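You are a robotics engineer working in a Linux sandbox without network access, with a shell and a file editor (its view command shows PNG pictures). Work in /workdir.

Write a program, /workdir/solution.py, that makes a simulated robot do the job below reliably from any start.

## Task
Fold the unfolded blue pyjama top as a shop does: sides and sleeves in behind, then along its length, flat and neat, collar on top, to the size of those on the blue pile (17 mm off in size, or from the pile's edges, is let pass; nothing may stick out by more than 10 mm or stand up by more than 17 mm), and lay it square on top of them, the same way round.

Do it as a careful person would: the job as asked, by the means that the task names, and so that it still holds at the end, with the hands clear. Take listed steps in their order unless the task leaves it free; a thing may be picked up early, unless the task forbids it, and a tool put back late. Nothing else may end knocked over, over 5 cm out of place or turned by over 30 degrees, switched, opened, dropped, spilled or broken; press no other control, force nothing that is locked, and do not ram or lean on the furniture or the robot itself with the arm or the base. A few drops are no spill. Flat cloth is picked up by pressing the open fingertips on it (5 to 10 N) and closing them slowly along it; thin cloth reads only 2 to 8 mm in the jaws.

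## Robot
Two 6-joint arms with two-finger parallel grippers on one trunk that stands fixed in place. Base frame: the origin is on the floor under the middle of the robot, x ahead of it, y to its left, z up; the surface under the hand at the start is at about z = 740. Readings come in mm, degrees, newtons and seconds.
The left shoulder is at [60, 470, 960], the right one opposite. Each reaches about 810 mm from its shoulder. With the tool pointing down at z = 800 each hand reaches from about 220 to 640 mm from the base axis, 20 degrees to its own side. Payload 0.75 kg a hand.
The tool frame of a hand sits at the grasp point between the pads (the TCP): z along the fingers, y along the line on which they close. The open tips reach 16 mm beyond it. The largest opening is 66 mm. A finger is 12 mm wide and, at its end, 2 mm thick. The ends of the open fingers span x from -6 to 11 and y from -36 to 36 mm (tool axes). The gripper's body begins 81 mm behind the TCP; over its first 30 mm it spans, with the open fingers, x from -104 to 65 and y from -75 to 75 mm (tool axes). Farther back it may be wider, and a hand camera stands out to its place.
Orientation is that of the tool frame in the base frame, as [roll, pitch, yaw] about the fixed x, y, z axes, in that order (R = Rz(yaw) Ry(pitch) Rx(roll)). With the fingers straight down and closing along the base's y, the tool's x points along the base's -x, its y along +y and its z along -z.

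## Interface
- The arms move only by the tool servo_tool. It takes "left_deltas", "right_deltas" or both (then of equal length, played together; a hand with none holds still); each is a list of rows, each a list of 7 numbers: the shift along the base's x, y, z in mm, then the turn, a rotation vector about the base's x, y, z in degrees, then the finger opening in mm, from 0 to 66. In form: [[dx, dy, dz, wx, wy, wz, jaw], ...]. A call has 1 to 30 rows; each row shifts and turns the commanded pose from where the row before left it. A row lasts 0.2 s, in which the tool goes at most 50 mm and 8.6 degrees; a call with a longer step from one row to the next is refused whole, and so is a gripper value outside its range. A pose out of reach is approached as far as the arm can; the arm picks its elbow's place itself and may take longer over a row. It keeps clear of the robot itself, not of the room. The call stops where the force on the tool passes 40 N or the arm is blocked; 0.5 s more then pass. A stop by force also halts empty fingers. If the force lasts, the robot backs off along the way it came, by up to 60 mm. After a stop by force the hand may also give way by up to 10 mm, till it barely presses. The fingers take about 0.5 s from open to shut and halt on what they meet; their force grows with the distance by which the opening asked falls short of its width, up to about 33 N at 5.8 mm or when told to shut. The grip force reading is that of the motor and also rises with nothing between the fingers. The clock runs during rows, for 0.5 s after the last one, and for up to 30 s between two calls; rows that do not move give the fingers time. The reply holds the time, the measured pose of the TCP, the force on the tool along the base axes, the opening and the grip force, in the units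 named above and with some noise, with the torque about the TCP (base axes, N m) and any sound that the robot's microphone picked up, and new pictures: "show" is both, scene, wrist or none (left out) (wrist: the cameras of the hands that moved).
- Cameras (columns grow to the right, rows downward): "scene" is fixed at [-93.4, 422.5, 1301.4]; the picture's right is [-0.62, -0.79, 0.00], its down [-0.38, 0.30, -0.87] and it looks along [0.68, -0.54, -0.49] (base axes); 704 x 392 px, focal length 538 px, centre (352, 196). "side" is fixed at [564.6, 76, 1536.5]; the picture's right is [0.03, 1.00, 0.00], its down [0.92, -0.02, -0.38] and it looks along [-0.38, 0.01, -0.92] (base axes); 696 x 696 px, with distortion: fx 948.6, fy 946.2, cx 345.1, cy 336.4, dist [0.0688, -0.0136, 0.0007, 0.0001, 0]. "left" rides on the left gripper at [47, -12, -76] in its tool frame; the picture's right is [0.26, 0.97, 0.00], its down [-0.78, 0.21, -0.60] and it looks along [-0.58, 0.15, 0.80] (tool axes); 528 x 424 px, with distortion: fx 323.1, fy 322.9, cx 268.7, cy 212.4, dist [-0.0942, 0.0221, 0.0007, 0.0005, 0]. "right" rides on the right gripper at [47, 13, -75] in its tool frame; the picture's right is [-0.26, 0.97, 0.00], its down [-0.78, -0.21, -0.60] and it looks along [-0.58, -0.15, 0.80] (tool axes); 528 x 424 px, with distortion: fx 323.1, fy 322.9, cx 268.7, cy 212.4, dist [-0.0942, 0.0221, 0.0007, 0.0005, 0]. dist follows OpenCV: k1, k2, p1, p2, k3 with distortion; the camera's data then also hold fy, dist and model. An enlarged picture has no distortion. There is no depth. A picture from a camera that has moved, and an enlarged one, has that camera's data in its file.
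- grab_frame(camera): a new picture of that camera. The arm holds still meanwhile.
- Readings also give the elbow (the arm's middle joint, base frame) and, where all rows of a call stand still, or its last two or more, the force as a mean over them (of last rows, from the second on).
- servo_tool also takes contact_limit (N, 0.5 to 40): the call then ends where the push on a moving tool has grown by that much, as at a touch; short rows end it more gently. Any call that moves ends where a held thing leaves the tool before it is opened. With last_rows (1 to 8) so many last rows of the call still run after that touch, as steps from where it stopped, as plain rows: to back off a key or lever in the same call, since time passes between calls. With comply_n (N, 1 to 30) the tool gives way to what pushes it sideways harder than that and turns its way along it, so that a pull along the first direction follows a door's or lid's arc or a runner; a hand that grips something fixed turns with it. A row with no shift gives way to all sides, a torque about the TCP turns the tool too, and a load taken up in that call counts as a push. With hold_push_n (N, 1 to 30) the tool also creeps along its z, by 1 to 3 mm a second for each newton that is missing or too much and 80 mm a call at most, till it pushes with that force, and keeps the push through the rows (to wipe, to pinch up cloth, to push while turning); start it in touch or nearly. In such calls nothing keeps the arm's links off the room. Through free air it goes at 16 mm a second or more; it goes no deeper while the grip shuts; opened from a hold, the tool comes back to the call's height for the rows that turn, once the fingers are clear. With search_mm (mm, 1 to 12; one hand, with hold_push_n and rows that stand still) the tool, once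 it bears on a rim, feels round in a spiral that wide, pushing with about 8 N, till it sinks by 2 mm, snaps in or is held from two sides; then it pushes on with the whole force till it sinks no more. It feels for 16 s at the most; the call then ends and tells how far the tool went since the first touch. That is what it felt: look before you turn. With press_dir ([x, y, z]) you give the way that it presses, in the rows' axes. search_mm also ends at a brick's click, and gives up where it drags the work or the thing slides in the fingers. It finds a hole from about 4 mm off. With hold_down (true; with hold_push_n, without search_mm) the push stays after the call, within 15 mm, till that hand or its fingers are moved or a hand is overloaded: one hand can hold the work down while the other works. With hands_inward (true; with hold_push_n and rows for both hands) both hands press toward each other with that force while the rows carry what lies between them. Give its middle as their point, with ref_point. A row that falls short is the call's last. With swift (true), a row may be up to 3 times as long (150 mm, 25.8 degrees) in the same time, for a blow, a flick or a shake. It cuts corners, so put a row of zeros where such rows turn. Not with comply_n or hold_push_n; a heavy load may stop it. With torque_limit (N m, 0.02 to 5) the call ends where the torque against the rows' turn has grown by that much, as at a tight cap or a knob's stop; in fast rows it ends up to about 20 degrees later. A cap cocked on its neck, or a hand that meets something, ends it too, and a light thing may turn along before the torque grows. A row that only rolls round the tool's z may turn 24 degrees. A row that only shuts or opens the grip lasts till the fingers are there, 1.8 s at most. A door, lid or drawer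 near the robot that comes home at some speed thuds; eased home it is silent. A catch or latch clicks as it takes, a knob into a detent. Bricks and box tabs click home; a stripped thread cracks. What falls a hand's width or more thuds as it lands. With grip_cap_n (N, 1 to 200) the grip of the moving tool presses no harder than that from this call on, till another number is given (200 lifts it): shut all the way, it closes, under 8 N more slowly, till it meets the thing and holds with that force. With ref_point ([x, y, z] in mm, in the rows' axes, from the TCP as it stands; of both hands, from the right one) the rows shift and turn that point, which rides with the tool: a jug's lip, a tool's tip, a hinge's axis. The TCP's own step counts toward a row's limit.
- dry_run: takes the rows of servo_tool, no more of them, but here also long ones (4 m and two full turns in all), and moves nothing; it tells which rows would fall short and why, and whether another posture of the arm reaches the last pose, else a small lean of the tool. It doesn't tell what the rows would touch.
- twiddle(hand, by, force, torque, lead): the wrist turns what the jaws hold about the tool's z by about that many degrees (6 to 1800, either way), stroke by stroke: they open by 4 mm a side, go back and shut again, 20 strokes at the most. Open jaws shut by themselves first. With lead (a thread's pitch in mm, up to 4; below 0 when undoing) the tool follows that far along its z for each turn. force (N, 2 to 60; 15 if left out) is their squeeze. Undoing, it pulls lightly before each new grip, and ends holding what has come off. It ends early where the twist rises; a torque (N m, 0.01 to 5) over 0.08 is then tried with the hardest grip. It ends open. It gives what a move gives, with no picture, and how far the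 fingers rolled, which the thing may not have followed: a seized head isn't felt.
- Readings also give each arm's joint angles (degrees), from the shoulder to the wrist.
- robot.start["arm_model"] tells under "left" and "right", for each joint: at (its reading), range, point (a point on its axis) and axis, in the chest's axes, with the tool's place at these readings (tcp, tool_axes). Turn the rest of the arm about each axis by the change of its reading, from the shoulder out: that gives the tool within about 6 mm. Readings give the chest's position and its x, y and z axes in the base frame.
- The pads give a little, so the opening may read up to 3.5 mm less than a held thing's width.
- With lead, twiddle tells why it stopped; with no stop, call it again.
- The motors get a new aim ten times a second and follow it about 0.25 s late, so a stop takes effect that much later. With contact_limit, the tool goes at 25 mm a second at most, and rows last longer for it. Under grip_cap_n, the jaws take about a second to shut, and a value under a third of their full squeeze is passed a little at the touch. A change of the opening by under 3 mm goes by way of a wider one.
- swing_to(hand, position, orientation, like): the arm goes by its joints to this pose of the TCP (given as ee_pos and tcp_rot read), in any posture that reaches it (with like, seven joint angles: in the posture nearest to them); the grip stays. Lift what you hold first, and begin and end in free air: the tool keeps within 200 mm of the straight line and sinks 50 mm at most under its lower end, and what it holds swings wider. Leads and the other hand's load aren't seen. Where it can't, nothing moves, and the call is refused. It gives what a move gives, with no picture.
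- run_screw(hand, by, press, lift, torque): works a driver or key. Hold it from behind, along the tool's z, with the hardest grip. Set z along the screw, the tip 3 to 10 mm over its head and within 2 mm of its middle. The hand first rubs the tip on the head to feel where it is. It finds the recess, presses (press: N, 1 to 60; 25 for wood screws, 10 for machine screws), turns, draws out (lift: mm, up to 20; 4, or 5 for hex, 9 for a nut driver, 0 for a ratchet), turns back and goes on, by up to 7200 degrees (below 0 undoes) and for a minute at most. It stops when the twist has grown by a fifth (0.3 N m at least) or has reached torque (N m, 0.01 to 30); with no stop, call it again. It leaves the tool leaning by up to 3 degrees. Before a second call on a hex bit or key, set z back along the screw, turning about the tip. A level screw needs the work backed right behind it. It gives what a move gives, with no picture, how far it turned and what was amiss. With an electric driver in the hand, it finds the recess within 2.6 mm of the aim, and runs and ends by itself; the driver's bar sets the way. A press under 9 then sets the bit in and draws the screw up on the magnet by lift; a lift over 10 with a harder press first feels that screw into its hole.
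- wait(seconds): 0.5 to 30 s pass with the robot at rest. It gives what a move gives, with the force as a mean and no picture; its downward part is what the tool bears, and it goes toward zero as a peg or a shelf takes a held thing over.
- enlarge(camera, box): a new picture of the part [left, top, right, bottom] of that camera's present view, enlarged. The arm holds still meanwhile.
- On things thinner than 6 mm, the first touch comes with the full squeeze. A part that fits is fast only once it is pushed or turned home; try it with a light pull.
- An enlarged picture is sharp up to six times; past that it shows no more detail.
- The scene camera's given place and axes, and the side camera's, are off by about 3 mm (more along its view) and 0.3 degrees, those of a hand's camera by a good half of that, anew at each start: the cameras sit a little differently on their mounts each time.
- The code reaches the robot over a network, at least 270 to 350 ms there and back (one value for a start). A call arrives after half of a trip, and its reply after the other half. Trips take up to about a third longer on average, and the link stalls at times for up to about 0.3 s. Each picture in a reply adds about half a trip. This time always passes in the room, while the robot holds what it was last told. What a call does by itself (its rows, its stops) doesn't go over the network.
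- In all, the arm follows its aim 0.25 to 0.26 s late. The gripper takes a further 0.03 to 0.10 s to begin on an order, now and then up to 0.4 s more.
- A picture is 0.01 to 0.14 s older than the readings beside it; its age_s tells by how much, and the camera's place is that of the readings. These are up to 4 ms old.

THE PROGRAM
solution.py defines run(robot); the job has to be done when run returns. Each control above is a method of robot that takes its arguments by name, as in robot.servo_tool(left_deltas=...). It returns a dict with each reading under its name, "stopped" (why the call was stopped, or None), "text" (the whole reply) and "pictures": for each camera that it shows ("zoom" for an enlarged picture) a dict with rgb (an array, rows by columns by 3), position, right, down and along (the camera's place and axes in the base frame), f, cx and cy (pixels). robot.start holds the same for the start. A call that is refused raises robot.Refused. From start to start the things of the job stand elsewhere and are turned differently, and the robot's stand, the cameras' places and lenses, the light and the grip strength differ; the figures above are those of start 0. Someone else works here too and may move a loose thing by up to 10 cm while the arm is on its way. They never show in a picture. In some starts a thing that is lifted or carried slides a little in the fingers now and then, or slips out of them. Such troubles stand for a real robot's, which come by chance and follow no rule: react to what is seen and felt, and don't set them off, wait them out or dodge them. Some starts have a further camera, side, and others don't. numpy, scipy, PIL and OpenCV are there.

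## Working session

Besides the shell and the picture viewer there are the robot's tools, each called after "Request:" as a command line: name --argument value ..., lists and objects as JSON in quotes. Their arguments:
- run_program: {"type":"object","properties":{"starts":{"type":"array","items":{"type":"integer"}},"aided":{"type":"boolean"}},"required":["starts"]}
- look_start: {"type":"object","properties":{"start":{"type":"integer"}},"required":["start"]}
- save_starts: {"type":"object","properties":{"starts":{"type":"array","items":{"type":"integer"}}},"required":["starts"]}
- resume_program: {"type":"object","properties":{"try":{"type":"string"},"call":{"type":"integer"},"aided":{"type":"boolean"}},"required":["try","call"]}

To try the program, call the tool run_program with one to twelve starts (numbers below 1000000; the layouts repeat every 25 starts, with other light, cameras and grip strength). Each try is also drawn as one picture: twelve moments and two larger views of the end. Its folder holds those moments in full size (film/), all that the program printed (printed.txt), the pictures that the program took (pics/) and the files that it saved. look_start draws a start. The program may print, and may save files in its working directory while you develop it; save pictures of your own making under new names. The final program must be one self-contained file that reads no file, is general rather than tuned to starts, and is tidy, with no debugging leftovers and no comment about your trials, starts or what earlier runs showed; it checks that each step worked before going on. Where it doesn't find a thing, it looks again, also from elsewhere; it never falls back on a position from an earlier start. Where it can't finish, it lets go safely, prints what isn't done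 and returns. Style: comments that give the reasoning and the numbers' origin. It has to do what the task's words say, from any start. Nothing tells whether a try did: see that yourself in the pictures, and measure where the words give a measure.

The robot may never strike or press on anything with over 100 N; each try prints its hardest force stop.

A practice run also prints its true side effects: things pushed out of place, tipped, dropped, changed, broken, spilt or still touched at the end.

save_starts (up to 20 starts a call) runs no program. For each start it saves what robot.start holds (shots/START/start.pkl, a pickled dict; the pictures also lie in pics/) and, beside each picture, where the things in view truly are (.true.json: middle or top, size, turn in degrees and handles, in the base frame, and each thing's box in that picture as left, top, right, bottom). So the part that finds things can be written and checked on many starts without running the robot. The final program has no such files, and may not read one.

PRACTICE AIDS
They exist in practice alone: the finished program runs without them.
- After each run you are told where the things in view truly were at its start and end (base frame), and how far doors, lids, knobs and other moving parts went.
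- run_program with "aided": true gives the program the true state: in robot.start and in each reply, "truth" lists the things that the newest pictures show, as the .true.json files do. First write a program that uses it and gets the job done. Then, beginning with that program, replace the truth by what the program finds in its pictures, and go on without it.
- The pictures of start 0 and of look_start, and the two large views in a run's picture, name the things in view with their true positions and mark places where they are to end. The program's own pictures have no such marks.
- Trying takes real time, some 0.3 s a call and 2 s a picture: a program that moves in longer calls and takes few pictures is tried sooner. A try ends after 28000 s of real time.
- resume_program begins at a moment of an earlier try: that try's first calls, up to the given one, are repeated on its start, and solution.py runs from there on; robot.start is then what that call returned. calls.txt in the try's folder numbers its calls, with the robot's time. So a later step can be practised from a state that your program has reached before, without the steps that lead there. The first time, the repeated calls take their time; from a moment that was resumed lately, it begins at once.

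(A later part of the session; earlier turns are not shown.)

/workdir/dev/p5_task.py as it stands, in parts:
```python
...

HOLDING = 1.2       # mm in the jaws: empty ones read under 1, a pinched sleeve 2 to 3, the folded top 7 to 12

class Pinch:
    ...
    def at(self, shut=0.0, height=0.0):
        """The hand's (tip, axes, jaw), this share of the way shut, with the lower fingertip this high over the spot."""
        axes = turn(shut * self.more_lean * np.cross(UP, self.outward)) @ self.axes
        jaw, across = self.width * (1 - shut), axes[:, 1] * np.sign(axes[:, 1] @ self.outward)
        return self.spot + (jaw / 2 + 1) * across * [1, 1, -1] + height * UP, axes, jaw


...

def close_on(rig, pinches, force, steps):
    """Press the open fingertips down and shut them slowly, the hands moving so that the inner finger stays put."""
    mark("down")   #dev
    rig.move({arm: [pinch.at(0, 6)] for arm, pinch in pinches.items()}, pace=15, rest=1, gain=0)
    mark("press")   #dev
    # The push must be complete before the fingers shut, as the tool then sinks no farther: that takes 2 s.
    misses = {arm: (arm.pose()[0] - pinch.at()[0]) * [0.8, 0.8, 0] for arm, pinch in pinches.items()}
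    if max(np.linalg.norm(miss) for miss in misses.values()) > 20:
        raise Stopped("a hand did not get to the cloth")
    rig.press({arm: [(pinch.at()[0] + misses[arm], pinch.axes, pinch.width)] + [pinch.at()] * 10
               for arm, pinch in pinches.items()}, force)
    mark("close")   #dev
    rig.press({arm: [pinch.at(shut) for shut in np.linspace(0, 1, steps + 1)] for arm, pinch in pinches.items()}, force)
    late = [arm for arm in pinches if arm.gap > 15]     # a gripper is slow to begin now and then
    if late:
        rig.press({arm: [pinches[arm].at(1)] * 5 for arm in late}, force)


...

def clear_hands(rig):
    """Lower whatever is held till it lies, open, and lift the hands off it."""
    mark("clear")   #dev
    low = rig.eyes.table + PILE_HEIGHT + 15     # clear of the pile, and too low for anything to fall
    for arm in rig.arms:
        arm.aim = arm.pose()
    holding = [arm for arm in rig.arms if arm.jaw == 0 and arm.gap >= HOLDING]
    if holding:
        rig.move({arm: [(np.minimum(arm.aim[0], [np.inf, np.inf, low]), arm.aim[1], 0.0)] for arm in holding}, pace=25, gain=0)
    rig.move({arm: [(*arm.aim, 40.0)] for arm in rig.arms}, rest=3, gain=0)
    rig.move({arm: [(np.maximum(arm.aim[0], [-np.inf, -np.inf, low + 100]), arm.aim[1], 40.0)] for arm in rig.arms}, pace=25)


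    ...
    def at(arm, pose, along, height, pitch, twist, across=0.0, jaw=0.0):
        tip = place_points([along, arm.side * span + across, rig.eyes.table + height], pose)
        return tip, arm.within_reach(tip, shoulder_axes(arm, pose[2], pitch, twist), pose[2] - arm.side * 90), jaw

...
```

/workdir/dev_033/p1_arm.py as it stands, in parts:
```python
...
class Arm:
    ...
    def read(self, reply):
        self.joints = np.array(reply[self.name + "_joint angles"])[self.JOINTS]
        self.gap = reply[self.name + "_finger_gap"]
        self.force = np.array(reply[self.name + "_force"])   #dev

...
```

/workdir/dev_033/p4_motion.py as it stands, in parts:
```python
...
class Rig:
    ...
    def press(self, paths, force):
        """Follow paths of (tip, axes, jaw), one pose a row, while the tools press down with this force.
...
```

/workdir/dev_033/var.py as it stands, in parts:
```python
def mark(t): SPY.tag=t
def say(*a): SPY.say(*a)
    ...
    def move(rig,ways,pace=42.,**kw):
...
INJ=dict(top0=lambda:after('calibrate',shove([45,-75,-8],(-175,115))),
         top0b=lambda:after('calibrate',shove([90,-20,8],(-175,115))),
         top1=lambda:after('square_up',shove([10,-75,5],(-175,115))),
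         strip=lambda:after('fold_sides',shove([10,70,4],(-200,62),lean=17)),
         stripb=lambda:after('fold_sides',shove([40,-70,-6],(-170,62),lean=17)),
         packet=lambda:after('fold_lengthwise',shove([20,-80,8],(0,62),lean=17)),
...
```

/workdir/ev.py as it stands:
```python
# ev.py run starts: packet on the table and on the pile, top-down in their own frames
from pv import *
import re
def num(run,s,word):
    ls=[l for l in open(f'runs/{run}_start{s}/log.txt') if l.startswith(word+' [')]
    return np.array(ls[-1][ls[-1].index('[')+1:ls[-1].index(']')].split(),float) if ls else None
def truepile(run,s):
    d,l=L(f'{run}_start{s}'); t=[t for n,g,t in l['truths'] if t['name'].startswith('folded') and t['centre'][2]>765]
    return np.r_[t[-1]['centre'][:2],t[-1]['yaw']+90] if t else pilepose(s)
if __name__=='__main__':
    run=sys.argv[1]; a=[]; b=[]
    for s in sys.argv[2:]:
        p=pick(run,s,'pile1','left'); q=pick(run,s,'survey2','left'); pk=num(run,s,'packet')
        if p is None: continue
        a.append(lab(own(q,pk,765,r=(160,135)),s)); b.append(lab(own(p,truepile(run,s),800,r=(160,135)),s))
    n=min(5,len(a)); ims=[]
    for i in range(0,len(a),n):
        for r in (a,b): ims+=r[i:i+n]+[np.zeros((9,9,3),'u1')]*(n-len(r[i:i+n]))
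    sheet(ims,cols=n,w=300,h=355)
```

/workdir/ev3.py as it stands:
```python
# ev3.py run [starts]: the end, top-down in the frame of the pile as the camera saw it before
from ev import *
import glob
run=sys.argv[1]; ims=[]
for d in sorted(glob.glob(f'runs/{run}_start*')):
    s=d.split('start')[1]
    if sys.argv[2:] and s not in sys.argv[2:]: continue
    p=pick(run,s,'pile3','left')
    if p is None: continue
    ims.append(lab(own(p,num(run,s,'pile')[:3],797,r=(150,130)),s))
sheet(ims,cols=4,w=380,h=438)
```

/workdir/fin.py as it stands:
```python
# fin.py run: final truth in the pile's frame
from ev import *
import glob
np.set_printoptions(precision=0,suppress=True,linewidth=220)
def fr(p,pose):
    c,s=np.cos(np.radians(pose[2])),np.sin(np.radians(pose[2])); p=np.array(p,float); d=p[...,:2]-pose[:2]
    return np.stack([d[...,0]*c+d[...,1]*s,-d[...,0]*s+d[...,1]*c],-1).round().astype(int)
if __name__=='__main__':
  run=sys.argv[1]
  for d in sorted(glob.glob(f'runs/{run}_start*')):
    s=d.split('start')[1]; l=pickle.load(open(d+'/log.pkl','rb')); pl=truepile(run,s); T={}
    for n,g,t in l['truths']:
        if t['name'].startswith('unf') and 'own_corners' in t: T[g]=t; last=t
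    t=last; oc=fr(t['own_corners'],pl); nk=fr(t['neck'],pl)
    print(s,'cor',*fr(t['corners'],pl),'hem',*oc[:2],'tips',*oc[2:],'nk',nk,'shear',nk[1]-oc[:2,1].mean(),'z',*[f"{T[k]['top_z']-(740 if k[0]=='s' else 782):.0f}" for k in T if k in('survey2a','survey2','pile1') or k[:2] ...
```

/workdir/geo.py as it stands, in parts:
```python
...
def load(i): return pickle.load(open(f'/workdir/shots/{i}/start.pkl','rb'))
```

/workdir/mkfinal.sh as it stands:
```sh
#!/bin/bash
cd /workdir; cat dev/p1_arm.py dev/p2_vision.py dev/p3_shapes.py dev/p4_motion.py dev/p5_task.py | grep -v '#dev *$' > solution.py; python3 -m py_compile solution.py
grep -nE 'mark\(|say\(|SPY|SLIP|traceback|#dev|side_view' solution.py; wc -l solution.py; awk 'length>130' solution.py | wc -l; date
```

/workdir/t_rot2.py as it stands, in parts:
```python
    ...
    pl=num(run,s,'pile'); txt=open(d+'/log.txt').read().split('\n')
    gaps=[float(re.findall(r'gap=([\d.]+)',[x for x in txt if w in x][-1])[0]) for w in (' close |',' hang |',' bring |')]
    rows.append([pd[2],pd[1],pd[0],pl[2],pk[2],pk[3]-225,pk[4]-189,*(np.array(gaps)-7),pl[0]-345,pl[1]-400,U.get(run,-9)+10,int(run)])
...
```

```bash
cd /workdir && python3 - <<'E'
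p='dev/p5_task.py'; s=open(p).read()
old=s[s.index("    try:\n        close_on(rig, pinches, force, steps)"):s.index("def clear_hands")]
new='''    try:
        close_on(rig, pinches, force, steps)
        failed = {arm: pinch for arm, pinch in pinches.items() if not least_gap <= arm.gap <= 18.0}
        if failed:      # opening on the table, the way it shut, smooths the edge; opened in the air, it may stay on a finger
            mark("letgo")   #dev
            rig.press({arm: [pinch.at(shut) for shut in np.r_[np.linspace(1, 0, steps + 1), 0, 0]]
                       for arm, pinch in failed.items()}, 4.0)
    except Stopped:
        failed = dict(pinches)
    if failed:
        mark("letgo")   #dev
        rig.move({arm: [pinch.at(0, 10)] for arm, pinch in failed.items()}, pace=15, rest=1, gain=0)
        rig.move({arm: [pinch.at(0, 55)] for arm, pinch in failed.items()}, rest=1)
    return failed


'''
s=s.replace(old,new)
s=s.replace("HOLDING = 1.2       # mm in the jaws: empty ones read under 1, a pinched sleeve 2 to 3, the folded top 7 to 12",
            "HOLDING = 1.2       # mm in the jaws: a pinched sleeve reads 2 to 3, the folded top 6 to 10; a mere rim would slip")
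open(p,'w').write(s)
E
cat >> dev/var.py <<'E'
def refuse(force,times,only=None):
    """the first pinches made with this force count as missed"""
    real=globals()['grip']; n=[0]
    def g(rig,pinches,f,least,steps=4):
        if f==force and n[0]<times:
            n[0]+=1; say('INJECT miss')
            if only is None: return real(rig,pinches,f,17.9,steps)
            rc=globals()['close_on']
            def c(rig,*a):
                rc(rig,*a); getattr(rig,only).gap=.5
            globals()['close_on']=c
            try: return real(rig,pinches,f,least,steps)
            finally: globals()['close_on']=rc
        return real(rig,pinches,f,least,steps)
    globals()['grip']=g
INJ.update(m_sl2=lambda:refuse(6.,2),m_slr=lambda:refuse(6.,2,'right'),m_sh=lambda:refuse(7.,1),m_shl=lambda:refuse(7.,1,'left'),m_pk=lambda:refuse(8.,1))
DO={875:'m_sl2',876:'m_sl2',877:'m_slr',878:'m_slr',879:'m_slr',880:'m_sh',881:'m_sh',882:'m_shl',883:'m_pk',884:'m_pk',885:'m_pk'}
E
./mk.sh p5_task var && python3 fake.py 875 2>&1 | tail -3
```

```text
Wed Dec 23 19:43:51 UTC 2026
Not done: laying the top square on the pile (the top does not lie neatly on the pile).
875 [641.0, 520.0]
```

Request:
run_program --starts '[850,875,876,877,878,879,880,881,882,883,884,885]' --aided true

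```text
start 850: the program ran to its end; ended at 210 s after 96 calls; force stops 0; side effects: none; picture: runs/037_start850/film.png
truly, at the start (base frame, mm): unfolded blue pyjama top middle [436.0, 49.0, 742.0], its own corners (two of the hem, then the upper outer ends) [[648.0, 240.0, 742.0], [684.0, -91.0, 742.0], [349.0, -214.0, 743.0], [295.0, 288.0, 743.0]], the middle of its top edge [234.0, 27.0, 742.0], 100% lying open; folded blue pyjama top middle [361.0, 475.0, 771.0], turned -84.0 degrees; folded blue pyjama top middle [361.0, 482.0, 750.0], turned -87.0 degrees
truly, at the end (base frame, mm): unfolded blue pyjama top middle [345.0, 469.0, 793.0], its own corners (two of the hem, then the upper outer ends) [[417.0, 564.0, 788.0], [443.0, 403.0, 788.0], [345.0, 473.0, 786.0], [382.0, 414.0, 798.0]], the middle of its top edge [449.0, 479.0, 783.0], 27% lying open; folded blue pyjama top middle [361.0, 475.0, 771.0], turned -84.0 degrees; folded blue pyjama top middle [361.0, 482.0, 750.0], turned -87.0 degrees; parcel leaflet middle [641.0, 520.0, 873.0], turned 90.0 degrees
truly, parts that move: small brown box left top flap turns from 90 (shut) to 0 (open) degrees: 0 at the start, 0 to 0 on the way, 0 at the end; small brown box front top flap turns from 90 (shut) to 0 (open) degrees: 0 at the start, 0 to 0 on the way, 0 at the end; small brown box back top flap turns from 90 (shut) to 0 (open) degrees: 0 at the start, 0 to 0 on the way, 0 at the end; small brown box right top flap turns from 90 (shut) to 0 (open) degrees: -0 at the start, -0 to -0 on the way, -0 at the end; small brown box left wall turns from 90 (shut) to 0 (open) degrees: 2 at the start, 2 to 2 on the way, 2 at the end; small brown box back wall turns from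 90 (shut) to 0 (open) degrees: 178 at the start, 178 to 178 on the way, 178 at the end; small brown box left bottom flap turns from 90 (shut) to 0 (open) degrees: 0 at the start, 0 to 0 on the way, 0 at the end; small brown box back bottom flap turns from 90 (shut) to 0 (open) degrees: 0 at the start, 0 to 0 on the way, 0 at the end
The folded top lies on the pile: it measures 222 by 187 mm, its edges within 9 mm of the pile's.

start 875: the program ran to its end; ended at 209 s after 96 calls; force stops 0; side effects: none; picture: runs/037_start875/film.png
truly, at the start (base frame, mm): unfolded blue pyjama top middle [436.0, 49.0, 742.0], its own corners (two of the hem, then the upper outer ends) [[648.0, 240.0, 742.0], [684.0, -91.0, 742.0], [349.0, -214.0, 743.0], [295.0, 288.0, 743.0]], the middle of its top edge [234.0, 27.0, 742.0], 100% lying open; folded blue pyjama top middle [361.0, 475.0, 771.0], turned -84.0 degrees; folded blue pyjama top middle [361.0, 482.0, 750.0], turned -87.0 degrees
truly, at the end (base frame, mm): unfolded blue pyjama top middle [347.0, 481.0, 793.0], its own corners (two of the hem, then the upper outer ends) [[419.0, 563.0, 784.0], [442.0, 411.0, 787.0], [377.0, 531.0, 795.0], [375.0, 444.0, 787.0]], the middle of its top edge [458.0, 487.0, 783.0], 28% lying open; folded blue pyjama top middle [361.0, 475.0, 771.0], turned -84.0 degrees; folded blue pyjama top middle [361.0, 482.0, 750.0], turned -87.0 degrees; parcel leaflet middle [642.0, 520.0, 873.0], turned 90.0 degrees
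truly, parts that move: small brown box left top flap turns from 90 (shut) to 0 (open) degrees: 0 at the start, 0 to 0 on the way, 0 at the end; small brown box front top flap turns from 90 (shut) to 0 (open) degrees: 0 at the start, 0 to 0 on the way, 0 at the end; small brown box back top flap turns from 90 (shut) to 0 (open) degrees: 0 at the start, 0 to 0 on the way, 0 at the end; small brown box right top flap turns from 90 (shut) to 0 (open) degrees: -0 at the start, -0 to -0 on the way, -0 at the end; small brown box left wall turns from 90 (shut) to 0 (open) degrees: 2 at the start, 2 to 2 on the way, 2 at the end; small brown box back wall turns from 90 (shut) to 0 (open) degrees: 178 at the start, 178 to 178 on the way, 178 at the end; small brown box left bottom flap turns from 90 (shut) to 0 (open) degrees: 0 at the start, 0 to 0 on the way, 0 at the end; small brown box back bottom flap turns from 90 (shut) to 0 (open) degrees: 0 at the start, 0 to 0 on the way, 0 at the end
The folded top lies on the pile: it measures 224 by 191 mm, its edges within 8 mm of the pile's.

start 876: the program ran to its end; ended at 209 s after 96 calls; force stops 0; side effects: none; picture: runs/037_start876/film.png
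truly, at the start (base frame, mm): unfolded blue pyjama top middle [436.0, -69.0, 742.0], its own corners (two of the hem, then the upper outer ends) [[628.0, 142.0, 742.0], [697.0, -184.0, 742.0], [376.0, -339.0, 743.0], [273.0, 154.0, 742.0]], the middle of its top edge [238.0, -110.0, 742.0], 100% lying open; folded blue pyjama top middle [328.0, 397.0, 771.0], turned -67.0 degrees; folded blue pyjama top middle [325.0, 400.0, 750.0], turned -70.0 degrees; parcel leaflet middle [591.0, 420.0, 873.0], turned 90.0 degrees
truly, at the end (base frame, mm): unfolded blue pyjama top middle [312.0, 391.0, 793.0], its own corners (two of the hem, then the upper outer ends) [[354.0, 477.0, 783.0], [420.0, 344.0, 787.0], [341.0, 443.0, 797.0], [355.0, 362.0, 787.0]], the middle of its top edge [416.0, 419.0, 783.0], 28% lying open; folded blue pyjama top middle [328.0, 397.0, 771.0], turned -67.0 degrees; folded blue pyjama top middle [325.0, 400.0, 750.0], turned -70.0 degrees; parcel leaflet middle [591.0, 420.0, 873.0], turned 90.0 degrees
truly, parts that move: small brown box back top flap turns from 90 (shut) to 0 (open) degrees: 0 at the start, 0 to 0 on the way, 0 at the end; small brown box right top flap turns from 90 (shut) to 0 (open) degrees: -0 at the start, -0 to -0 on the way, -0 at the end; small brown box left top flap turns from 90 (shut) to 0 (open) degrees: 0 at the start, 0 to 0 on the way, 0 at the end; small brown box front top flap turns from 90 (shut) to 0 (open) degrees: 0 at the start, 0 to 0 on the way, 0 at the end; small brown box left wall turns from 90 (shut) to 0 (open) degrees: 2 at the start, 2 to 2 on the way, 2 at the end; small brown box back wall turns from 90 (shut) to 0 (open) degrees: 178 at the start, 178 to 178 on the way, 178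 at the end; small brown box left bottom flap turns from 90 (shut) to 0 (open) degrees: 0 at the start, 0 to 0 on the way, 0 at the end; small brown box back bottom flap turns from 90 (shut) to 0 (open) degrees: 0 at the start, 0 to 0 on the way, 0 at the end
The folded top lies on the pile: it measures 220 by 193 mm, its edges within 14 mm of the pile's.

start 877: the program ran to its end; ended at 212 s after 96 calls; force stops 0; side effects: none; picture: runs/037_start877/film.png
truly, at the start (base frame, mm): unfolded blue pyjama top middle [437.0, -27.0, 742.0], its own corners (two of the hem, then the upper outer ends) [[646.0, 167.0, 742.0], [687.0, -164.0, 742.0], [354.0, -291.0, 743.0], [292.0, 210.0, 743.0]], the middle of its top edge [236.0, -51.0, 742.0], 100% lying open; folded blue pyjama top middle [331.0, 406.0, 771.0], turned -115.0 degrees; folded blue pyjama top middle [330.0, 415.0, 750.0], turned -118.0 degrees
truly, at the end (base frame, mm): unfolded blue pyjama top middle [323.0, 409.0, 794.0], its own corners (two of the hem, then the upper outer ends) [[417.0, 451.0, 787.0], [374.0, 318.0, 787.0], [382.0, 437.0, 787.0], [332.0, 335.0, 805.0]], the middle of its top edge [424.0, 361.0, 783.0], 27% lying open; folded blue pyjama top middle [332.0, 407.0, 771.0], turned -115.0 degrees; folded blue pyjama top middle [330.0, 416.0, 750.0], turned -118.0 degrees; parcel leaflet middle [591.0, 470.0, 873.0], turned 90.0 degrees
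truly, parts that move: small brown box back top flap turns from 90 (shut) to 0 (open) degrees: 0 at the start, 0 to 0 on the way, 0 at the end; small brown box right top flap turns from 90 (shut) to 0 (open) degrees: -0 at the start, -0 to -0 on the way, -0 at the end; small brown box front top flap turns from 90 (shut) to 0 (open) degrees: 0 at the start, 0 to 0 on the way, 0 at the end; small brown box left top flap turns from 90 (shut) to 0 (open) degrees: 0 at the start, 0 to 0 on the way, 0 at the end; small brown box back wall turns from 90 (shut) to 0 (open) degrees: 178 at the start, 178 to 178 on the way, 178 at the end; small brown box left wall turns from 90 (shut) to 0 (open) degrees: 2 at the start, 2 to 2 on the way, 2 at the end; small brown box back bottom flap turns from 90 (shut) to 0 (open) degrees: 0 at the start, 0 to 0 on the way, 0 at the end; small brown box left bottom flap turns from 90 (shut) to 0 (open) degrees: 0 at the start, 0 to 0 on the way, 0 at the end
The folded top lies on the pile: it measures 224 by 178 mm, its edges within 6 mm of the pile's.

start 878: the program ran to its end; ended at 214 s after 96 calls; force stops 0; side effects: none; picture: runs/037_start878/film.png
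truly, at the start (base frame, mm): unfolded blue pyjama top middle [467.0, -88.0, 742.0], its own corners (two of the hem, then the upper outer ends) [[709.0, 63.0, 742.0], [687.0, -269.0, 742.0], [336.0, -332.0, 743.0], [369.0, 171.0, 743.0]], the middle of its top edge [264.0, -75.0, 742.0], 100% lying open; folded blue pyjama top middle [356.0, 378.0, 771.0], turned -82.0 degrees; folded blue pyjama top middle [356.0, 386.0, 750.0], turned -84.0 degrees
truly, at the end (base frame, mm): unfolded blue pyjama top middle [341.0, 372.0, 794.0], its own corners (two of the hem, then the upper outer ends) [[412.0, 454.0, 785.0], [424.0, 306.0, 787.0], [388.0, 414.0, 788.0], [372.0, 325.0, 804.0]], the middle of its top edge [449.0, 384.0, 783.0], 28% lying open; folded blue pyjama top middle [356.0, 378.0, 771.0], turned -82.0 degrees; folded blue pyjama top middle [356.0, 386.0, 750.0], turned -84.0 degrees; parcel leaflet middle [641.0, 420.0, 873.0], turned 90.0 degrees
truly, parts that move: small brown box back top flap turns from 90 (shut) to 0 (open) degrees: 0 at the start, 0 to 0 on the way, 0 at the end; small brown box front top flap turns from 90 (shut) to 0 (open) degrees: 0 at the start, 0 to 0 on the way, 0 at the end; small brown box right top flap turns from 90 (shut) to 0 (open) degrees: -0 at the start, -0 to -0 on the way, -0 at the end; small brown box left top flap turns from 90 (shut) to 0 (open) degrees: 0 at the start, 0 to 0 on the way, 0 at the end; small brown box back wall turns from 90 (shut) to 0 (open) degrees: 178 at the start, 178 to 178 on the way, 178 at the end; small brown box left wall turns from 90 (shut) to 0 (open) degrees: 2 at the start, 2 to 2 on the way, 2 at the end; small brown box back bottom flap turns from 90 (shut) to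 0 (open) degrees: 0 at the start, 0 to 0 on the way, 0 at the end; small brown box left bottom flap turns from 90 (shut) to 0 (open) degrees: 0 at the start, 0 to 0 on the way, 0 at the end
The folded top lies on the pile: it measures 223 by 187 mm, its edges within 9 mm of the pile's.

start 879: the program ran to its end; ended at 213 s after 96 calls; force stops 0; side effects: none; picture: runs/037_start879/film.png
truly, at the start (base frame, mm): unfolded blue pyjama top middle [414.0, -55.0, 742.0], its own corners (two of the hem, then the upper outer ends) [[601.0, 160.0, 742.0], [678.0, -164.0, 742.0], [362.0, -327.0, 743.0], [244.0, 163.0, 742.0]], the middle of its top edge [217.0, -103.0, 742.0], 100% lying open; folded blue pyjama top middle [334.0, 398.0, 771.0], turned -77.0 degrees; folded blue pyjama top middle [334.0, 408.0, 750.0], turned -80.0 degrees
truly, at the end (base frame, mm): unfolded blue pyjama top middle [318.0, 402.0, 794.0], its own corners (two of the hem, then the upper outer ends) [[376.0, 494.0, 788.0], [415.0, 360.0, 787.0], [344.0, 453.0, 787.0], [364.0, 353.0, 803.0]], the middle of its top edge [425.0, 415.0, 783.0], 26% lying open; folded blue pyjama top middle [335.0, 398.0, 771.0], turned -77.0 degrees; folded blue pyjama top middle [334.0, 408.0, 750.0], turned -80.0 degrees; parcel leaflet middle [591.0, 470.0, 873.0], turned 90.0 degrees
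truly, parts that move: small brown box back top flap turns from 90 (shut) to 0 (open) degrees: 0 at the start, 0 to 0 on the way, 0 at the end; small brown box right top flap turns from 90 (shut) to 0 (open) degrees: -0 at the start, -0 to -0 on the way, -0 at the end; small brown box front top flap turns from 90 (shut) to 0 (open) degrees: 0 at the start, 0 to 0 on the way, 0 at the end; small brown box left top flap turns from 90 (shut) to 0 (open) degrees: 0 at the start, 0 to 0 on the way, 0 at the end; small brown box left wall turns from 90 (shut) to 0 (open) degrees: 2 at the start, 2 to 2 on the way, 2 at the end; small brown box back wall turns from 90 (shut) to 0 (open) degrees: 178 at the start, 178 to 178 on the way, 178 at the end; small brown box left bottom flap turns from 90 (shut) to 0 (open) degrees: 0 at the start, 0 to 0 on the way, 0 at the end; small brown box back bottom flap turns from 90 (shut) to 0 (open) degrees: 0 at the start, 0 to 0 on the way, 0 at the end
The folded top lies on the pile: it measures 221 by 182 mm, its edges within 8 mm of the pile's.

start 880: the program ran to its end; ended at 209 s after 93 calls; force stops 0; side effects: none; picture: runs/037_start880/film.png
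truly, at the start (base frame, mm): unfolded blue pyjama top middle [416.0, -10.0, 742.0], its own corners (two of the hem, then the upper outer ends) [[628.0, 181.0, 742.0], [664.0, -150.0, 742.0], [331.0, -272.0, 742.0], [275.0, 229.0, 743.0]], the middle of its top edge [214.0, -32.0, 742.0], 100% lying open; folded blue pyjama top middle [323.0, 401.0, 771.0], turned -70.0 degrees; folded blue pyjama top middle [321.0, 405.0, 750.0], turned -73.0 degrees; parcel leaflet middle [591.0, 470.0, 873.0], turned 90.0 degrees
truly, at the end (base frame, mm): unfolded blue pyjama top middle [311.0, 396.0, 793.0], its own corners (two of the hem, then the upper outer ends) [[365.0, 486.0, 786.0], [416.0, 352.0, 787.0], [337.0, 460.0, 800.0], [358.0, 358.0, 793.0]], the middle of its top edge [410.0, 438.0, 783.0], 28% lying open; folded blue pyjama top middle [323.0, 401.0, 771.0], turned -70.0 degrees; folded blue pyjama top middle [321.0, 405.0, 750.0], turned -73.0 degrees; parcel leaflet middle [591.0, 470.0, 873.0], turned 90.0 degrees
truly, parts that move: small brown box back top flap turns from 90 (shut) to 0 (open) degrees: 0 at the start, 0 to 0 on the way, 0 at the end; small brown box right top flap turns from 90 (shut) to 0 (open) degrees: -0 at the start, -0 to -0 on the way, -0 at the end; small brown box front top flap turns from 90 (shut) to 0 (open) degrees: 0 at the start, 0 to 0 on the way, 0 at the end; small brown box left top flap turns from 90 (shut) to 0 (open) degrees: 0 at the start, 0 to 0 on the way, 0 at the end; small brown box back wall turns from 90 (shut) to 0 (open) degrees: 178 at the start, 178 to 178 on the way, 178 at the end; small brown box left wall turns from 90 (shut) to 0 (open) degrees: 2 at the start, 2 to 2 on the way, 2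 at the end; small brown box back bottom flap turns from 90 (shut) to 0 (open) degrees: 0 at the start, 0 to 0 on the way, 0 at the end
The folded top lies on the pile: it measures 224 by 189 mm, its edges within 6 mm of the pile's.

start 881: the program ran to its end; ended at 193 s after 83 calls; force stops 0; side effects: none; picture: runs/037_start881/film.png
truly, at the start (base frame, mm): unfolded blue pyjama top middle [432.0, -68.0, 742.0], its own corners (two of the hem, then the upper outer ends) [[646.0, 121.0, 742.0], [679.0, -210.0, 742.0], [343.0, -330.0, 743.0], [292.0, 172.0, 743.0]], the middle of its top edge [230.0, -88.0, 742.0], 100% lying open; folded blue pyjama top middle [356.0, 394.0, 771.0], turned -96.0 degrees; folded blue pyjama top middle [354.0, 392.0, 750.0], turned -99.0 degrees
truly, at the end (base frame, mm): unfolded blue pyjama top middle [351.0, 397.0, 793.0], its own corners (two of the hem, then the upper outer ends) [[439.0, 467.0, 788.0], [432.0, 318.0, 787.0], [396.0, 445.0, 796.0], [375.0, 338.0, 799.0]], the middle of its top edge [459.0, 389.0, 783.0], 27% lying open; folded blue pyjama top middle [356.0, 394.0, 771.0], turned -96.0 degrees; folded blue pyjama top middle [354.0, 392.0, 750.0], turned -99.0 degrees; parcel leaflet middle [641.0, 420.0, 873.0], turned 90.0 degrees
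truly, parts that move: small brown box front top flap turns from 90 (shut) to 0 (open) degrees: 0 at the start, 0 to 0 on the way, 0 at the end; small brown box back top flap turns from 90 (shut) to 0 (open) degrees: 0 at the start, 0 to 0 on the way, 0 at the end; small brown box right top flap turns from 90 (shut) to 0 (open) degrees: -0 at the start, -0 to -0 on the way, -0 at the end; small brown box back wall turns from 90 (shut) to 0 (open) degrees: 178 at the start, 178 to 178 on the way, 178 at the end; small brown box left top flap turns from 90 (shut) to 0 (open) degrees: 0 at the start, 0 to 0 on the way, 0 at the end; small brown box left wall turns from 90 (shut) to 0 (open) degrees: 2 at the start, 2 to 2 on the way, 2 at the end; small brown box back bottom flap turns from 90 (shut) to 0 (open) degrees: 0 at the start, 0 to 0 on the way, 0 at the end
The folded top lies on the pile: it measures 224 by 180 mm, its edges within 4 mm of the pile's.

start 882: the program ran to its end; ended at 187 s after 83 calls; force stops 0; side effects: none; picture: runs/037_start882/film.png
truly, at the start (base frame, mm): unfolded blue pyjama top middle [420.0, -24.0, 742.0], its own corners (two of the hem, then the upper outer ends) [[613.0, 186.0, 742.0], [680.0, -141.0, 742.0], [359.0, -295.0, 743.0], [256.0, 199.0, 743.0]], the middle of its top edge [221.0, -65.0, 742.0], 100% lying open; folded blue pyjama top middle [326.0, 400.0, 771.0], turned -75.0 degrees; folded blue pyjama top middle [325.0, 409.0, 750.0], turned -78.0 degrees; parcel leaflet middle [591.0, 470.0, 873.0], turned 90.0 degrees
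truly, at the end (base frame, mm): unfolded blue pyjama top middle [312.0, 397.0, 794.0], its own corners (two of the hem, then the upper outer ends) [[378.0, 483.0, 787.0], [407.0, 339.0, 787.0], [345.0, 449.0, 795.0], [296.0, 406.0, 788.0]], the middle of its top edge [425.0, 411.0, 783.0], 28% lying open; folded blue pyjama top middle [326.0, 400.0, 771.0], turned -75.0 degrees; folded blue pyjama top middle [325.0, 409.0, 750.0], turned -78.0 degrees; parcel leaflet middle [591.0, 470.0, 873.0], turned 90.0 degrees
truly, parts that move: small brown box back top flap turns from 90 (shut) to 0 (open) degrees: 0 at the start, 0 to 0 on the way, 0 at the end; small brown box right top flap turns from 90 (shut) to 0 (open) degrees: -0 at the start, -0 to -0 on the way, -0 at the end; small brown box front top flap turns from 90 (shut) to 0 (open) degrees: 0 at the start, 0 to 0 on the way, 0 at the end; small brown box left top flap turns from 90 (shut) to 0 (open) degrees: 0 at the start, 0 to 0 on the way, 0 at the end; small brown box back wall turns from 90 (shut) to 0 (open) degrees: 178 at the start, 178 to 178 on the way, 178 at the end; small brown box left wall turns from 90 (shut) to 0 (open) degrees: 2 at the start, 2 to 2 on the way, 2 at the end; small brown box back bottom flap turns from 90 (shut) to 0 (open) degrees: 0 at the start, 0 to 0 on the way, 0 at the end; small brown box left bottom flap turns from 90 (shut) to 0 (open) degrees: 0 at the start, 0 to 0 on the way, 0 at the end
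The folded top lies on the pile: it measures 227 by 190 mm, its edges within 10 mm of the pile's.

start 883: the program ran to its end; ended at 198 s after 90 calls; force stops 0; side effects: none; picture: runs/037_start883/film.png
truly, at the start (base frame, mm): unfolded blue pyjama top middle [429.0, -53.0, 742.0], its own corners (two of the hem, then the upper outer ends) [[643.0, 136.0, 742.0], [676.0, -195.0, 742.0], [341.0, -315.0, 743.0], [289.0, 187.0, 743.0]], the middle of its top edge [227.0, -73.0, 742.0], 100% lying open; folded blue pyjama top middle [386.0, 369.0, 771.0], turned -97.0 degrees; folded blue pyjama top middle [385.0, 366.0, 750.0], turned -100.0 degrees
truly, at the end (base frame, mm): unfolded blue pyjama top middle [377.0, 377.0, 793.0], its own corners (two of the hem, then the upper outer ends) [[464.0, 449.0, 789.0], [448.0, 295.0, 787.0], [427.0, 423.0, 796.0], [407.0, 328.0, 789.0]], the middle of its top edge [476.0, 351.0, 783.0], 28% lying open; folded blue pyjama top middle [387.0, 369.0, 771.0], turned -97.0 degrees; folded blue pyjama top middle [385.0, 366.0, 750.0], turned -100.0 degrees; parcel leaflet middle [641.0, 420.0, 873.0], turned 90.0 degrees
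truly, parts that move: small brown box left top flap turns from 90 (shut) to 0 (open) degrees: 0 at the start, 0 to 0 on the way, 0 at the end; small brown box front top flap turns from 90 (shut) to 0 (open) degrees: 0 at the start, 0 to 0 on the way, 0 at the end; small brown box back top flap turns from 90 (shut) to 0 (open) degrees: 0 at the start, 0 to 0 on the way, 0 at the end; small brown box right top flap turns from 90 (shut) to 0 (open) degrees: -0 at the start, -0 to -0 on the way, -0 at the end; small brown box back wall turns from 90 (shut) to 0 (open) degrees: 178 at the start, 178 to 178 on the way, 178 at the end; small brown box left wall turns from 90 (shut) to 0 (open) degrees: 2 at the start, 2 to 2 on the way, 2 at the end; small brown box back bottom flap turns from 90 (shut) to 0 (open) degrees: 0 at the start, 0 to 0 on the way, 0 at the end
The folded top lies on the pile: it measures 220 by 186 mm, its edges within 5 mm of the pile's.

start 884: the program ran to its end; ended at 200 s after 90 calls; force stops 0; side effects: none; picture: runs/037_start884/film.png
truly, at the start (base frame, mm): unfolded blue pyjama top middle [420.0, -13.0, 742.0], its own corners (two of the hem, then the upper outer ends) [[630.0, 180.0, 742.0], [669.0, -151.0, 742.0], [336.0, -277.0, 743.0], [276.0, 224.0, 743.0]], the middle of its top edge [219.0, -37.0, 742.0], 100% lying open; folded blue pyjama top middle [333.0, 405.0, 771.0], turned -71.0 degrees; folded blue pyjama top middle [331.0, 411.0, 750.0], turned -74.0 degrees; parcel leaflet middle [591.0, 470.0, 873.0], turned 90.0 degrees
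truly, at the end (base frame, mm): unfolded blue pyjama top middle [316.0, 405.0, 794.0], its own corners (two of the hem, then the upper outer ends) [[361.0, 511.0, 786.0], [425.0, 381.0, 787.0], [333.0, 458.0, 792.0], [359.0, 362.0, 798.0]], the middle of its top edge [419.0, 437.0, 783.0], 27% lying open; folded blue pyjama top middle [333.0, 405.0, 771.0], turned -71.0 degrees; folded blue pyjama top middle [331.0, 411.0, 750.0], turned -74.0 degrees; parcel leaflet middle [591.0, 470.0, 873.0], turned 90.0 degrees
truly, parts that move: small brown box back top flap turns from 90 (shut) to 0 (open) degrees: 0 at the start, 0 to 0 on the way, 0 at the end; small brown box right top flap turns from 90 (shut) to 0 (open) degrees: -0 at the start, -0 to -0 on the way, -0 at the end; small brown box front top flap turns from 90 (shut) to 0 (open) degrees: 0 at the start, 0 to 0 on the way, 0 at the end; small brown box left top flap turns from 90 (shut) to 0 (open) degrees: 0 at the start, 0 to 0 on the way, 0 at the end; small brown box left wall turns from 90 (shut) to 0 (open) degrees: 2 at the start, 2 to 2 on the way, 2 at the end; small brown box back wall turns from 90 (shut) to 0 (open) degrees: 178 at the start, 178 to 178 on the way, 178 at the end; small brown box back bottom flap turns from 90 (shut) to 0 (open) degrees: 0 at the start, 0 to 0 on the way, 0 at the end; small brown box left bottom flap turns from 90 (shut) to 0 (open) degrees: 0 at the start, 0 to 0 on the way, 0 at the end
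The folded top lies on the pile: it measures 221 by 181 mm, its edges within 8 mm of the pile's.

start 885: the program ran to its end; ended at 201 s after 90 calls; force stops 0; side effects: none; picture: runs/037_start885/film.png
truly, at the start (base frame, mm): unfolded blue pyjama top middle [407.0, -57.0, 742.0], its own corners (two of the hem, then the upper outer ends) [[639.0, 109.0, 742.0], [638.0, -224.0, 742.0], [291.0, -309.0, 743.0], [293.0, 195.0, 743.0]], the middle of its top edge [204.0, -57.0, 742.0], 100% lying open; folded blue pyjama top middle [343.0, 382.0, 771.0], turned -89.0 degrees; folded blue pyjama top middle [342.0, 385.0, 750.0], turned -92.0 degrees
truly, at the end (base frame, mm): unfolded blue pyjama top middle [332.0, 380.0, 792.0], its own corners (two of the hem, then the upper outer ends) [[416.0, 467.0, 787.0], [420.0, 310.0, 787.0], [380.0, 421.0, 794.0], [359.0, 333.0, 790.0]], the middle of its top edge [443.0, 373.0, 783.0], 30% lying open; folded blue pyjama top middle [343.0, 382.0, 771.0], turned -89.0 degrees; folded blue pyjama top middle [342.0, 385.0, 750.0], turned -92.0 degrees; parcel leaflet middle [591.0, 470.0, 873.0], turned 90.0 degrees
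truly, parts that move: small brown box back top flap turns from 90 (shut) to 0 (open) degrees: 0 at the start, 0 to 0 on the way, 0 at the end; small brown box right top flap turns from 90 (shut) to 0 (open) degrees: -0 at the start, -0 to -0 on the way, -0 at the end; small brown box front top flap turns from 90 (shut) to 0 (open) degrees: 0 at the start, 0 to 0 on the way, 0 at the end; small brown box left top flap turns from 90 (shut) to 0 (open) degrees: 0 at the start, 0 to 0 on the way, 0 at the end; small brown box back wall turns from 90 (shut) to 0 (open) degrees: 178 at the start, 178 to 178 on the way, 178 at the end; small brown box left wall turns from 90 (shut) to 0 (open) degrees: 2 at the start, 2 to 2 on the way, 2 at the end; small brown box back bottom flap turns from 90 (shut) to 0 (open) degrees: 0 at the start, 0 to 0 on the way, 0 at the end
The folded top lies on the pile: it measures 225 by 191 mm, its edges within 10 mm of the pile's.
```

```bash
cd /workdir && python3 ev3.py 037; for d in runs/037_start*; do echo -n "${d: -3} "; grep -E " close \|" $d/log.txt | sed -E 's/\[[^]]*\] e=\[[^]]*\] F=\[[^]]*\] gap=//g; s/^.*close \|//; s/ //g' | tr '\n' ' '; echo; done; python3 fin.py 037 | sed -E 's/cor.*nk//'
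```

```text
850 l1.9|r1.1 r0.8 r2.3 l4.2|r3.4 l7.2 
875 l2.7|r2.5 l2.7|r2.4 l2.7|r2.0 l3.6|r3.2 l7.6 
876 l2.3|r2.6 l2.3|r2.6 l2.6|r2.6 l4.3|r3.3 l8.2 
877 l2.4|r1.8 r2.4 r2.4 l3.5|r3.5 l9.4 
878 l2.0|r2.4 r2.4 r2.7 l4.1|r3.7 l7.1 
879 l2.5|r2.3 r2.3 r2.3 l3.5|r3.0 l8.7 
880 l1.1|r2.2 l2.2 l3.3|r4.1 l3.3|r4.1 l6.7 
881 l2.7|r2.7 l3.6|r4.3 l4.7|r4.9 l8.3 
882 l2.6|r2.2 l4.1|r4.4 l5.5 l10.7 
883 l2.4|r2.6 l4.3|r3.8 l9.1 l8.9 
884 l2.5|r2.2 l3.5|r4.0 l9.0 l8.8 
885 l2.4|r2.4 l3.2|r3.6 l6.8 l8.0 
850  [88 -5] shear -6.5 z 42 41 34 33 33 32 32 32 31 31
875  [98  2] shear -2.5 z 44 48 38 35 35 35 35 35 33 33
876  [ 90 -14] shear -3.0 z 37 43 41 37 33 32 32 32 31 31
877  [103  -3] shear -9.5 z 41 40 34 34 34 34 33 33 31 31
878  [93 -7] shear 0.0 z 45 42 37 37 35 35 34 33 33 33
879  [92 -4] shear -18.5 z 39 43 39 37 37 37 37 37 34 34
880  [94  5] shear 11.0 z 41 40 33 33 33 31 31 31 29 29
881  [103   6] shear -0.5 z 42 46 35 35 35 33 33 33 32 32
882  [ 98 -15] shear -8.5 z 41 38 36 36 33 31 30 30 30 30
883  [91 -7] shear -18.5 z 42 40 36 32 32 32 31 29 29 29
884  [92  2] shear -17.0 z 40 42 37 33 33 33 33 33 32 32
885  [100 -11] shear -16.5 z 36 37 35 34 30 27 27 27 27 27
```

View /workdir/pics/a.png

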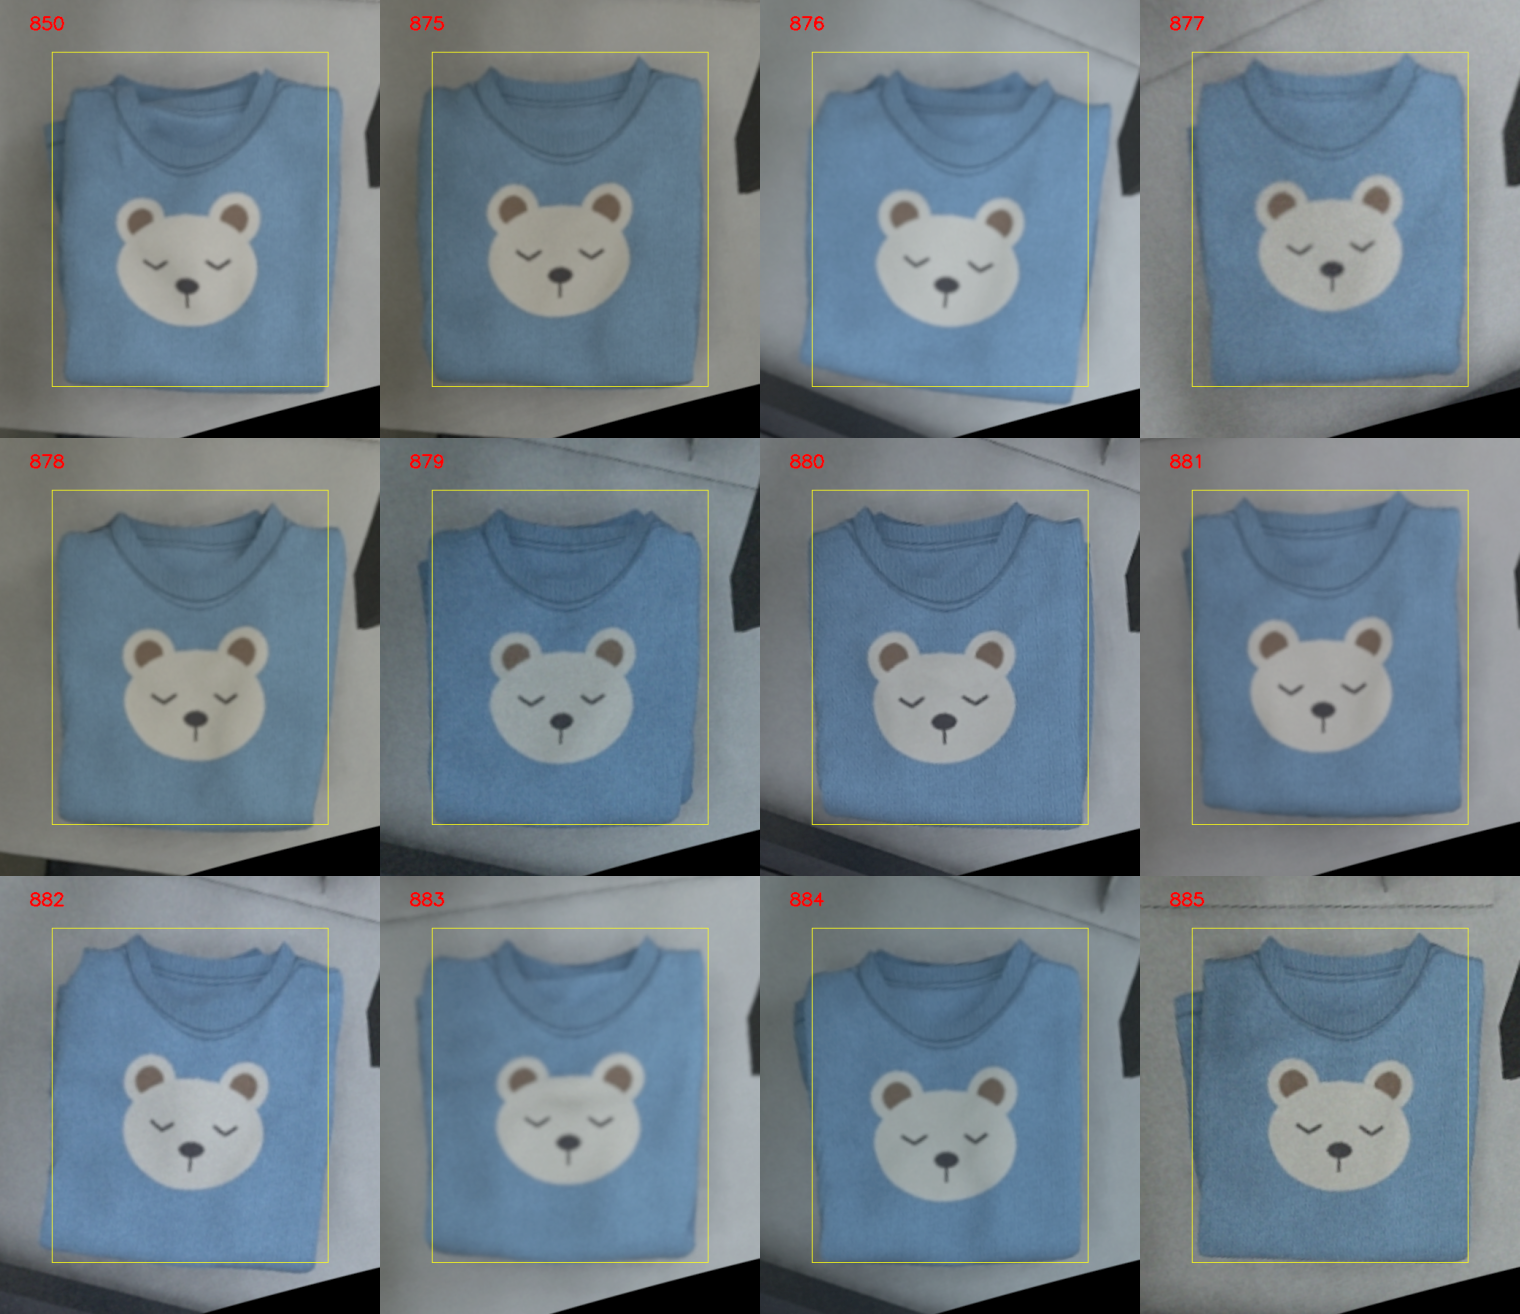

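```bash
cd /workdir && cat > t_tr.py <<'E'
import sys,re,numpy as np
def trace(r):
    out=[];tag=None;go=False
    for x in open(f'runs/{r}/log.txt'):
        if x.startswith('#'): tag=x.split(' |')[0].split()[-1]; go=go or tag=='survey2'
        m=re.match(r'\s+truth (\[\[.*\]\]) neck (\[.*\]) top',x)
        if m and go and tag in('survey2','press','close','letgo','survey3','pile1'):
            c=np.array(eval(m[1]))[:2,:2]; n=np.array(eval(m[2]))[:2]; v=(c[0]-c[1])/np.linalg.norm(c[0]-c[1])
            out.append(f'{tag} {c[0,1]:.0f}/{n[1]:.0f}/{c[1,1]:.0f}' if tag!='pile1' else f'pile L{(c[0]-n)@v:.0f} R{(n-c[1])@v:.0f}')
    print(r,' | '.join(dict.fromkeys(out)))
for r in sys.argv[1:]: trace(r)
E
python3 t_tr.py 037_start883 037_start884 037_start885 037_start881; echo; for f in $(grep -l survey3 runs/02[2-9]*/log.txt runs/03[0-3]*/log.txt); do d=${f#runs/}; d=${d%/log.txt}; echo $d $(grep -c INJECT $f) $(grep -E " close \|" $f | tail -2 | grep -oE "gap=[0-9.]+"); done
```

```text
037_start883 press 23/-76/-132 | close 14/-83/-136 | letgo 15/-84/-138 | letgo 16/-83/-138 | close 6/-93/-143
037_start884 press 37/-62/-116 | close 33/-63/-116 | letgo 36/-63/-117 | letgo 36/-63/-118 | close 26/-69/-123
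037_start885 press 20/-76/-141 | close 14/-79/-145 | letgo 58/-41/-104 | press 58/-41/-104 | close 47/-51/-113
037_start881 press 29/-54/-124 | close 21/-62/-132

023_start601 0 gap=3.8 gap=6.5
029_start755 2 gap=3.7 gap=3.3 gap=10.6
029_start758 1 gap=3.6 gap=3.9 gap=8.4
029_start759 1 gap=8.4 gap=8.4
030_start775 2 gap=6.8 gap=8.6
032_start833 1 gap=4.6 gap=8.2
```

```bash
cd /workdir && cat > t_sh3.py <<'E'
from fin import *
import re
np.set_printoptions(precision=2,suppress=True,linewidth=220)
skip={'753','756','758','776','779','801','804','808','805','806','757'}
U={'026':6,'028':-10,'029':-4,'030':-10,'031':-10,'033':-9,'037':-9}; SH={'026':-8,'028':-6,'029':-9,'030':-10,'031':-10,'033':-13,'037':-11.5}
rows=[]
for run in sys.argv[1:]:
  for d in sorted(glob.glob(f'runs/{run}_start*')):
    s=d.split('start')[1]
    if s in skip: continue
    l=pickle.load(open(d+'/log.pkl','rb')); T={}
    for n,g,t in l['truths']:
        if t['name'].startswith('unf') and 'own_corners' in t: T[g]=t
    if 'pile3' not in T: continue
    pk=num(run,s,'packet'); pl=truepile(run,s); placed=num(run,s,'placed'); txt=open(d+'/log.txt').read().split('\n')
    gaps=[float(re.findall(r'gap=([\d.]+)',[x for x in txt if w in x][-1])[0]) for w in (' close |',' bring |')]
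    r=[]
    for g,pose in (('survey2',pk),('pile3',pl+[0,0,placed[2]])):
        t=T[g]; h=fr(np.array(t['own_corners'])[:2],pose); nk=fr(t['neck'],pose); r+=[(h[0,1]+h[1,1])/2-nk[1],h[0,1]-h[1,1]]
    rows.append([r[2],r[0],r[2]-r[0],r[3],r[1],gaps[0]-7.5,gaps[1]-7,U[run]+9,SH[run]+11,pk[4]-189,pl[2],placed[2],int(s)])
R=np.array(rows); N='sh sh0 dsh hemw hemw0 gapc gapb U SH W yaw rot s'.split(); print(len(R),N); print(R.mean(0)); print(R.std(0)); print(np.corrcoef(R.T)[:3])
def reg(y,*c):
    A=np.c_[np.ones(len(R)),R[:,[N.index(k) for k in c]]]; Y=R[:,N.index(y)]; b=np.linalg.lstsq(A,Y,rcond=None)[0]; r=Y-A@b
    print(y,c,b,'se',np.sqrt(np.diag(np.linalg.inv(A.T@A)))*r.std(),'sd',Y.std().round(2),'->',r.std().round(2))
reg('sh0','SH'); reg('sh','sh0'); reg('sh','sh0','gapb'); reg('sh','sh0','gapb','U','W','yaw'); reg('sh','SH','gapb','U'); reg('sh','SH')
E
python3 t_sh3.py 026 028 029 030 031 033 037
```

```text
68 ['sh', 'sh0', 'dsh', 'hemw', 'hemw0', 'gapc', 'gapb', 'U', 'SH', 'W', 'yaw', 'rot', 's']
[  0.35  12.21 -11.86 147.63 153.79   0.58   0.38   2.87   1.43  -1.95   3.68  -0.85 783.47]
[ 9.37  5.7   7.25  8.45  5.66  1.24  1.26  5.9   2.31  6.74 14.01  2.52 69.  ]
[[ 1.    0.63  0.79  0.23 -0.05  0.58  0.61  0.19 -0.45 -0.14  0.07 -0.08  0.29]
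 [ 0.63  1.    0.04 -0.02 -0.08  0.13  0.07 -0.21 -0.57  0.02  0.26 -0.14  0.54]
 [ 0.79  0.04  1.    0.31 -0.    0.65  0.73  0.41 -0.13 -0.2  -0.11  0.   -0.06]]
sh0 ('SH',) [14.23 -1.42] se [0.67 0.25] sd 5.7 -> 4.66
sh ('sh0',) [-12.41   1.04] se [2.08 0.15] sd 9.37 -> 7.24
sh ('sh0', 'gapb') [-13.19   0.98   4.2 ] se [1.42 0.11 0.48] sd 9.37 -> 4.95
sh ('sh0', 'gapb', 'U', 'W', 'yaw') [-14.49   1.04   3.75   0.19  -0.13  -0.01] se [1.51 0.11 0.52 0.11 0.09 0.04] sd 9.37 -> 4.77
sh ('SH', 'gapb', 'U') [ 0.93 -1.85  4.05  0.18] se [0.94 0.35 0.66 0.15] sd 9.37 -> 6.25
sh ('SH',) [ 2.94 -1.82] se [1.2  0.44] sd 9.37 -> 8.39
```

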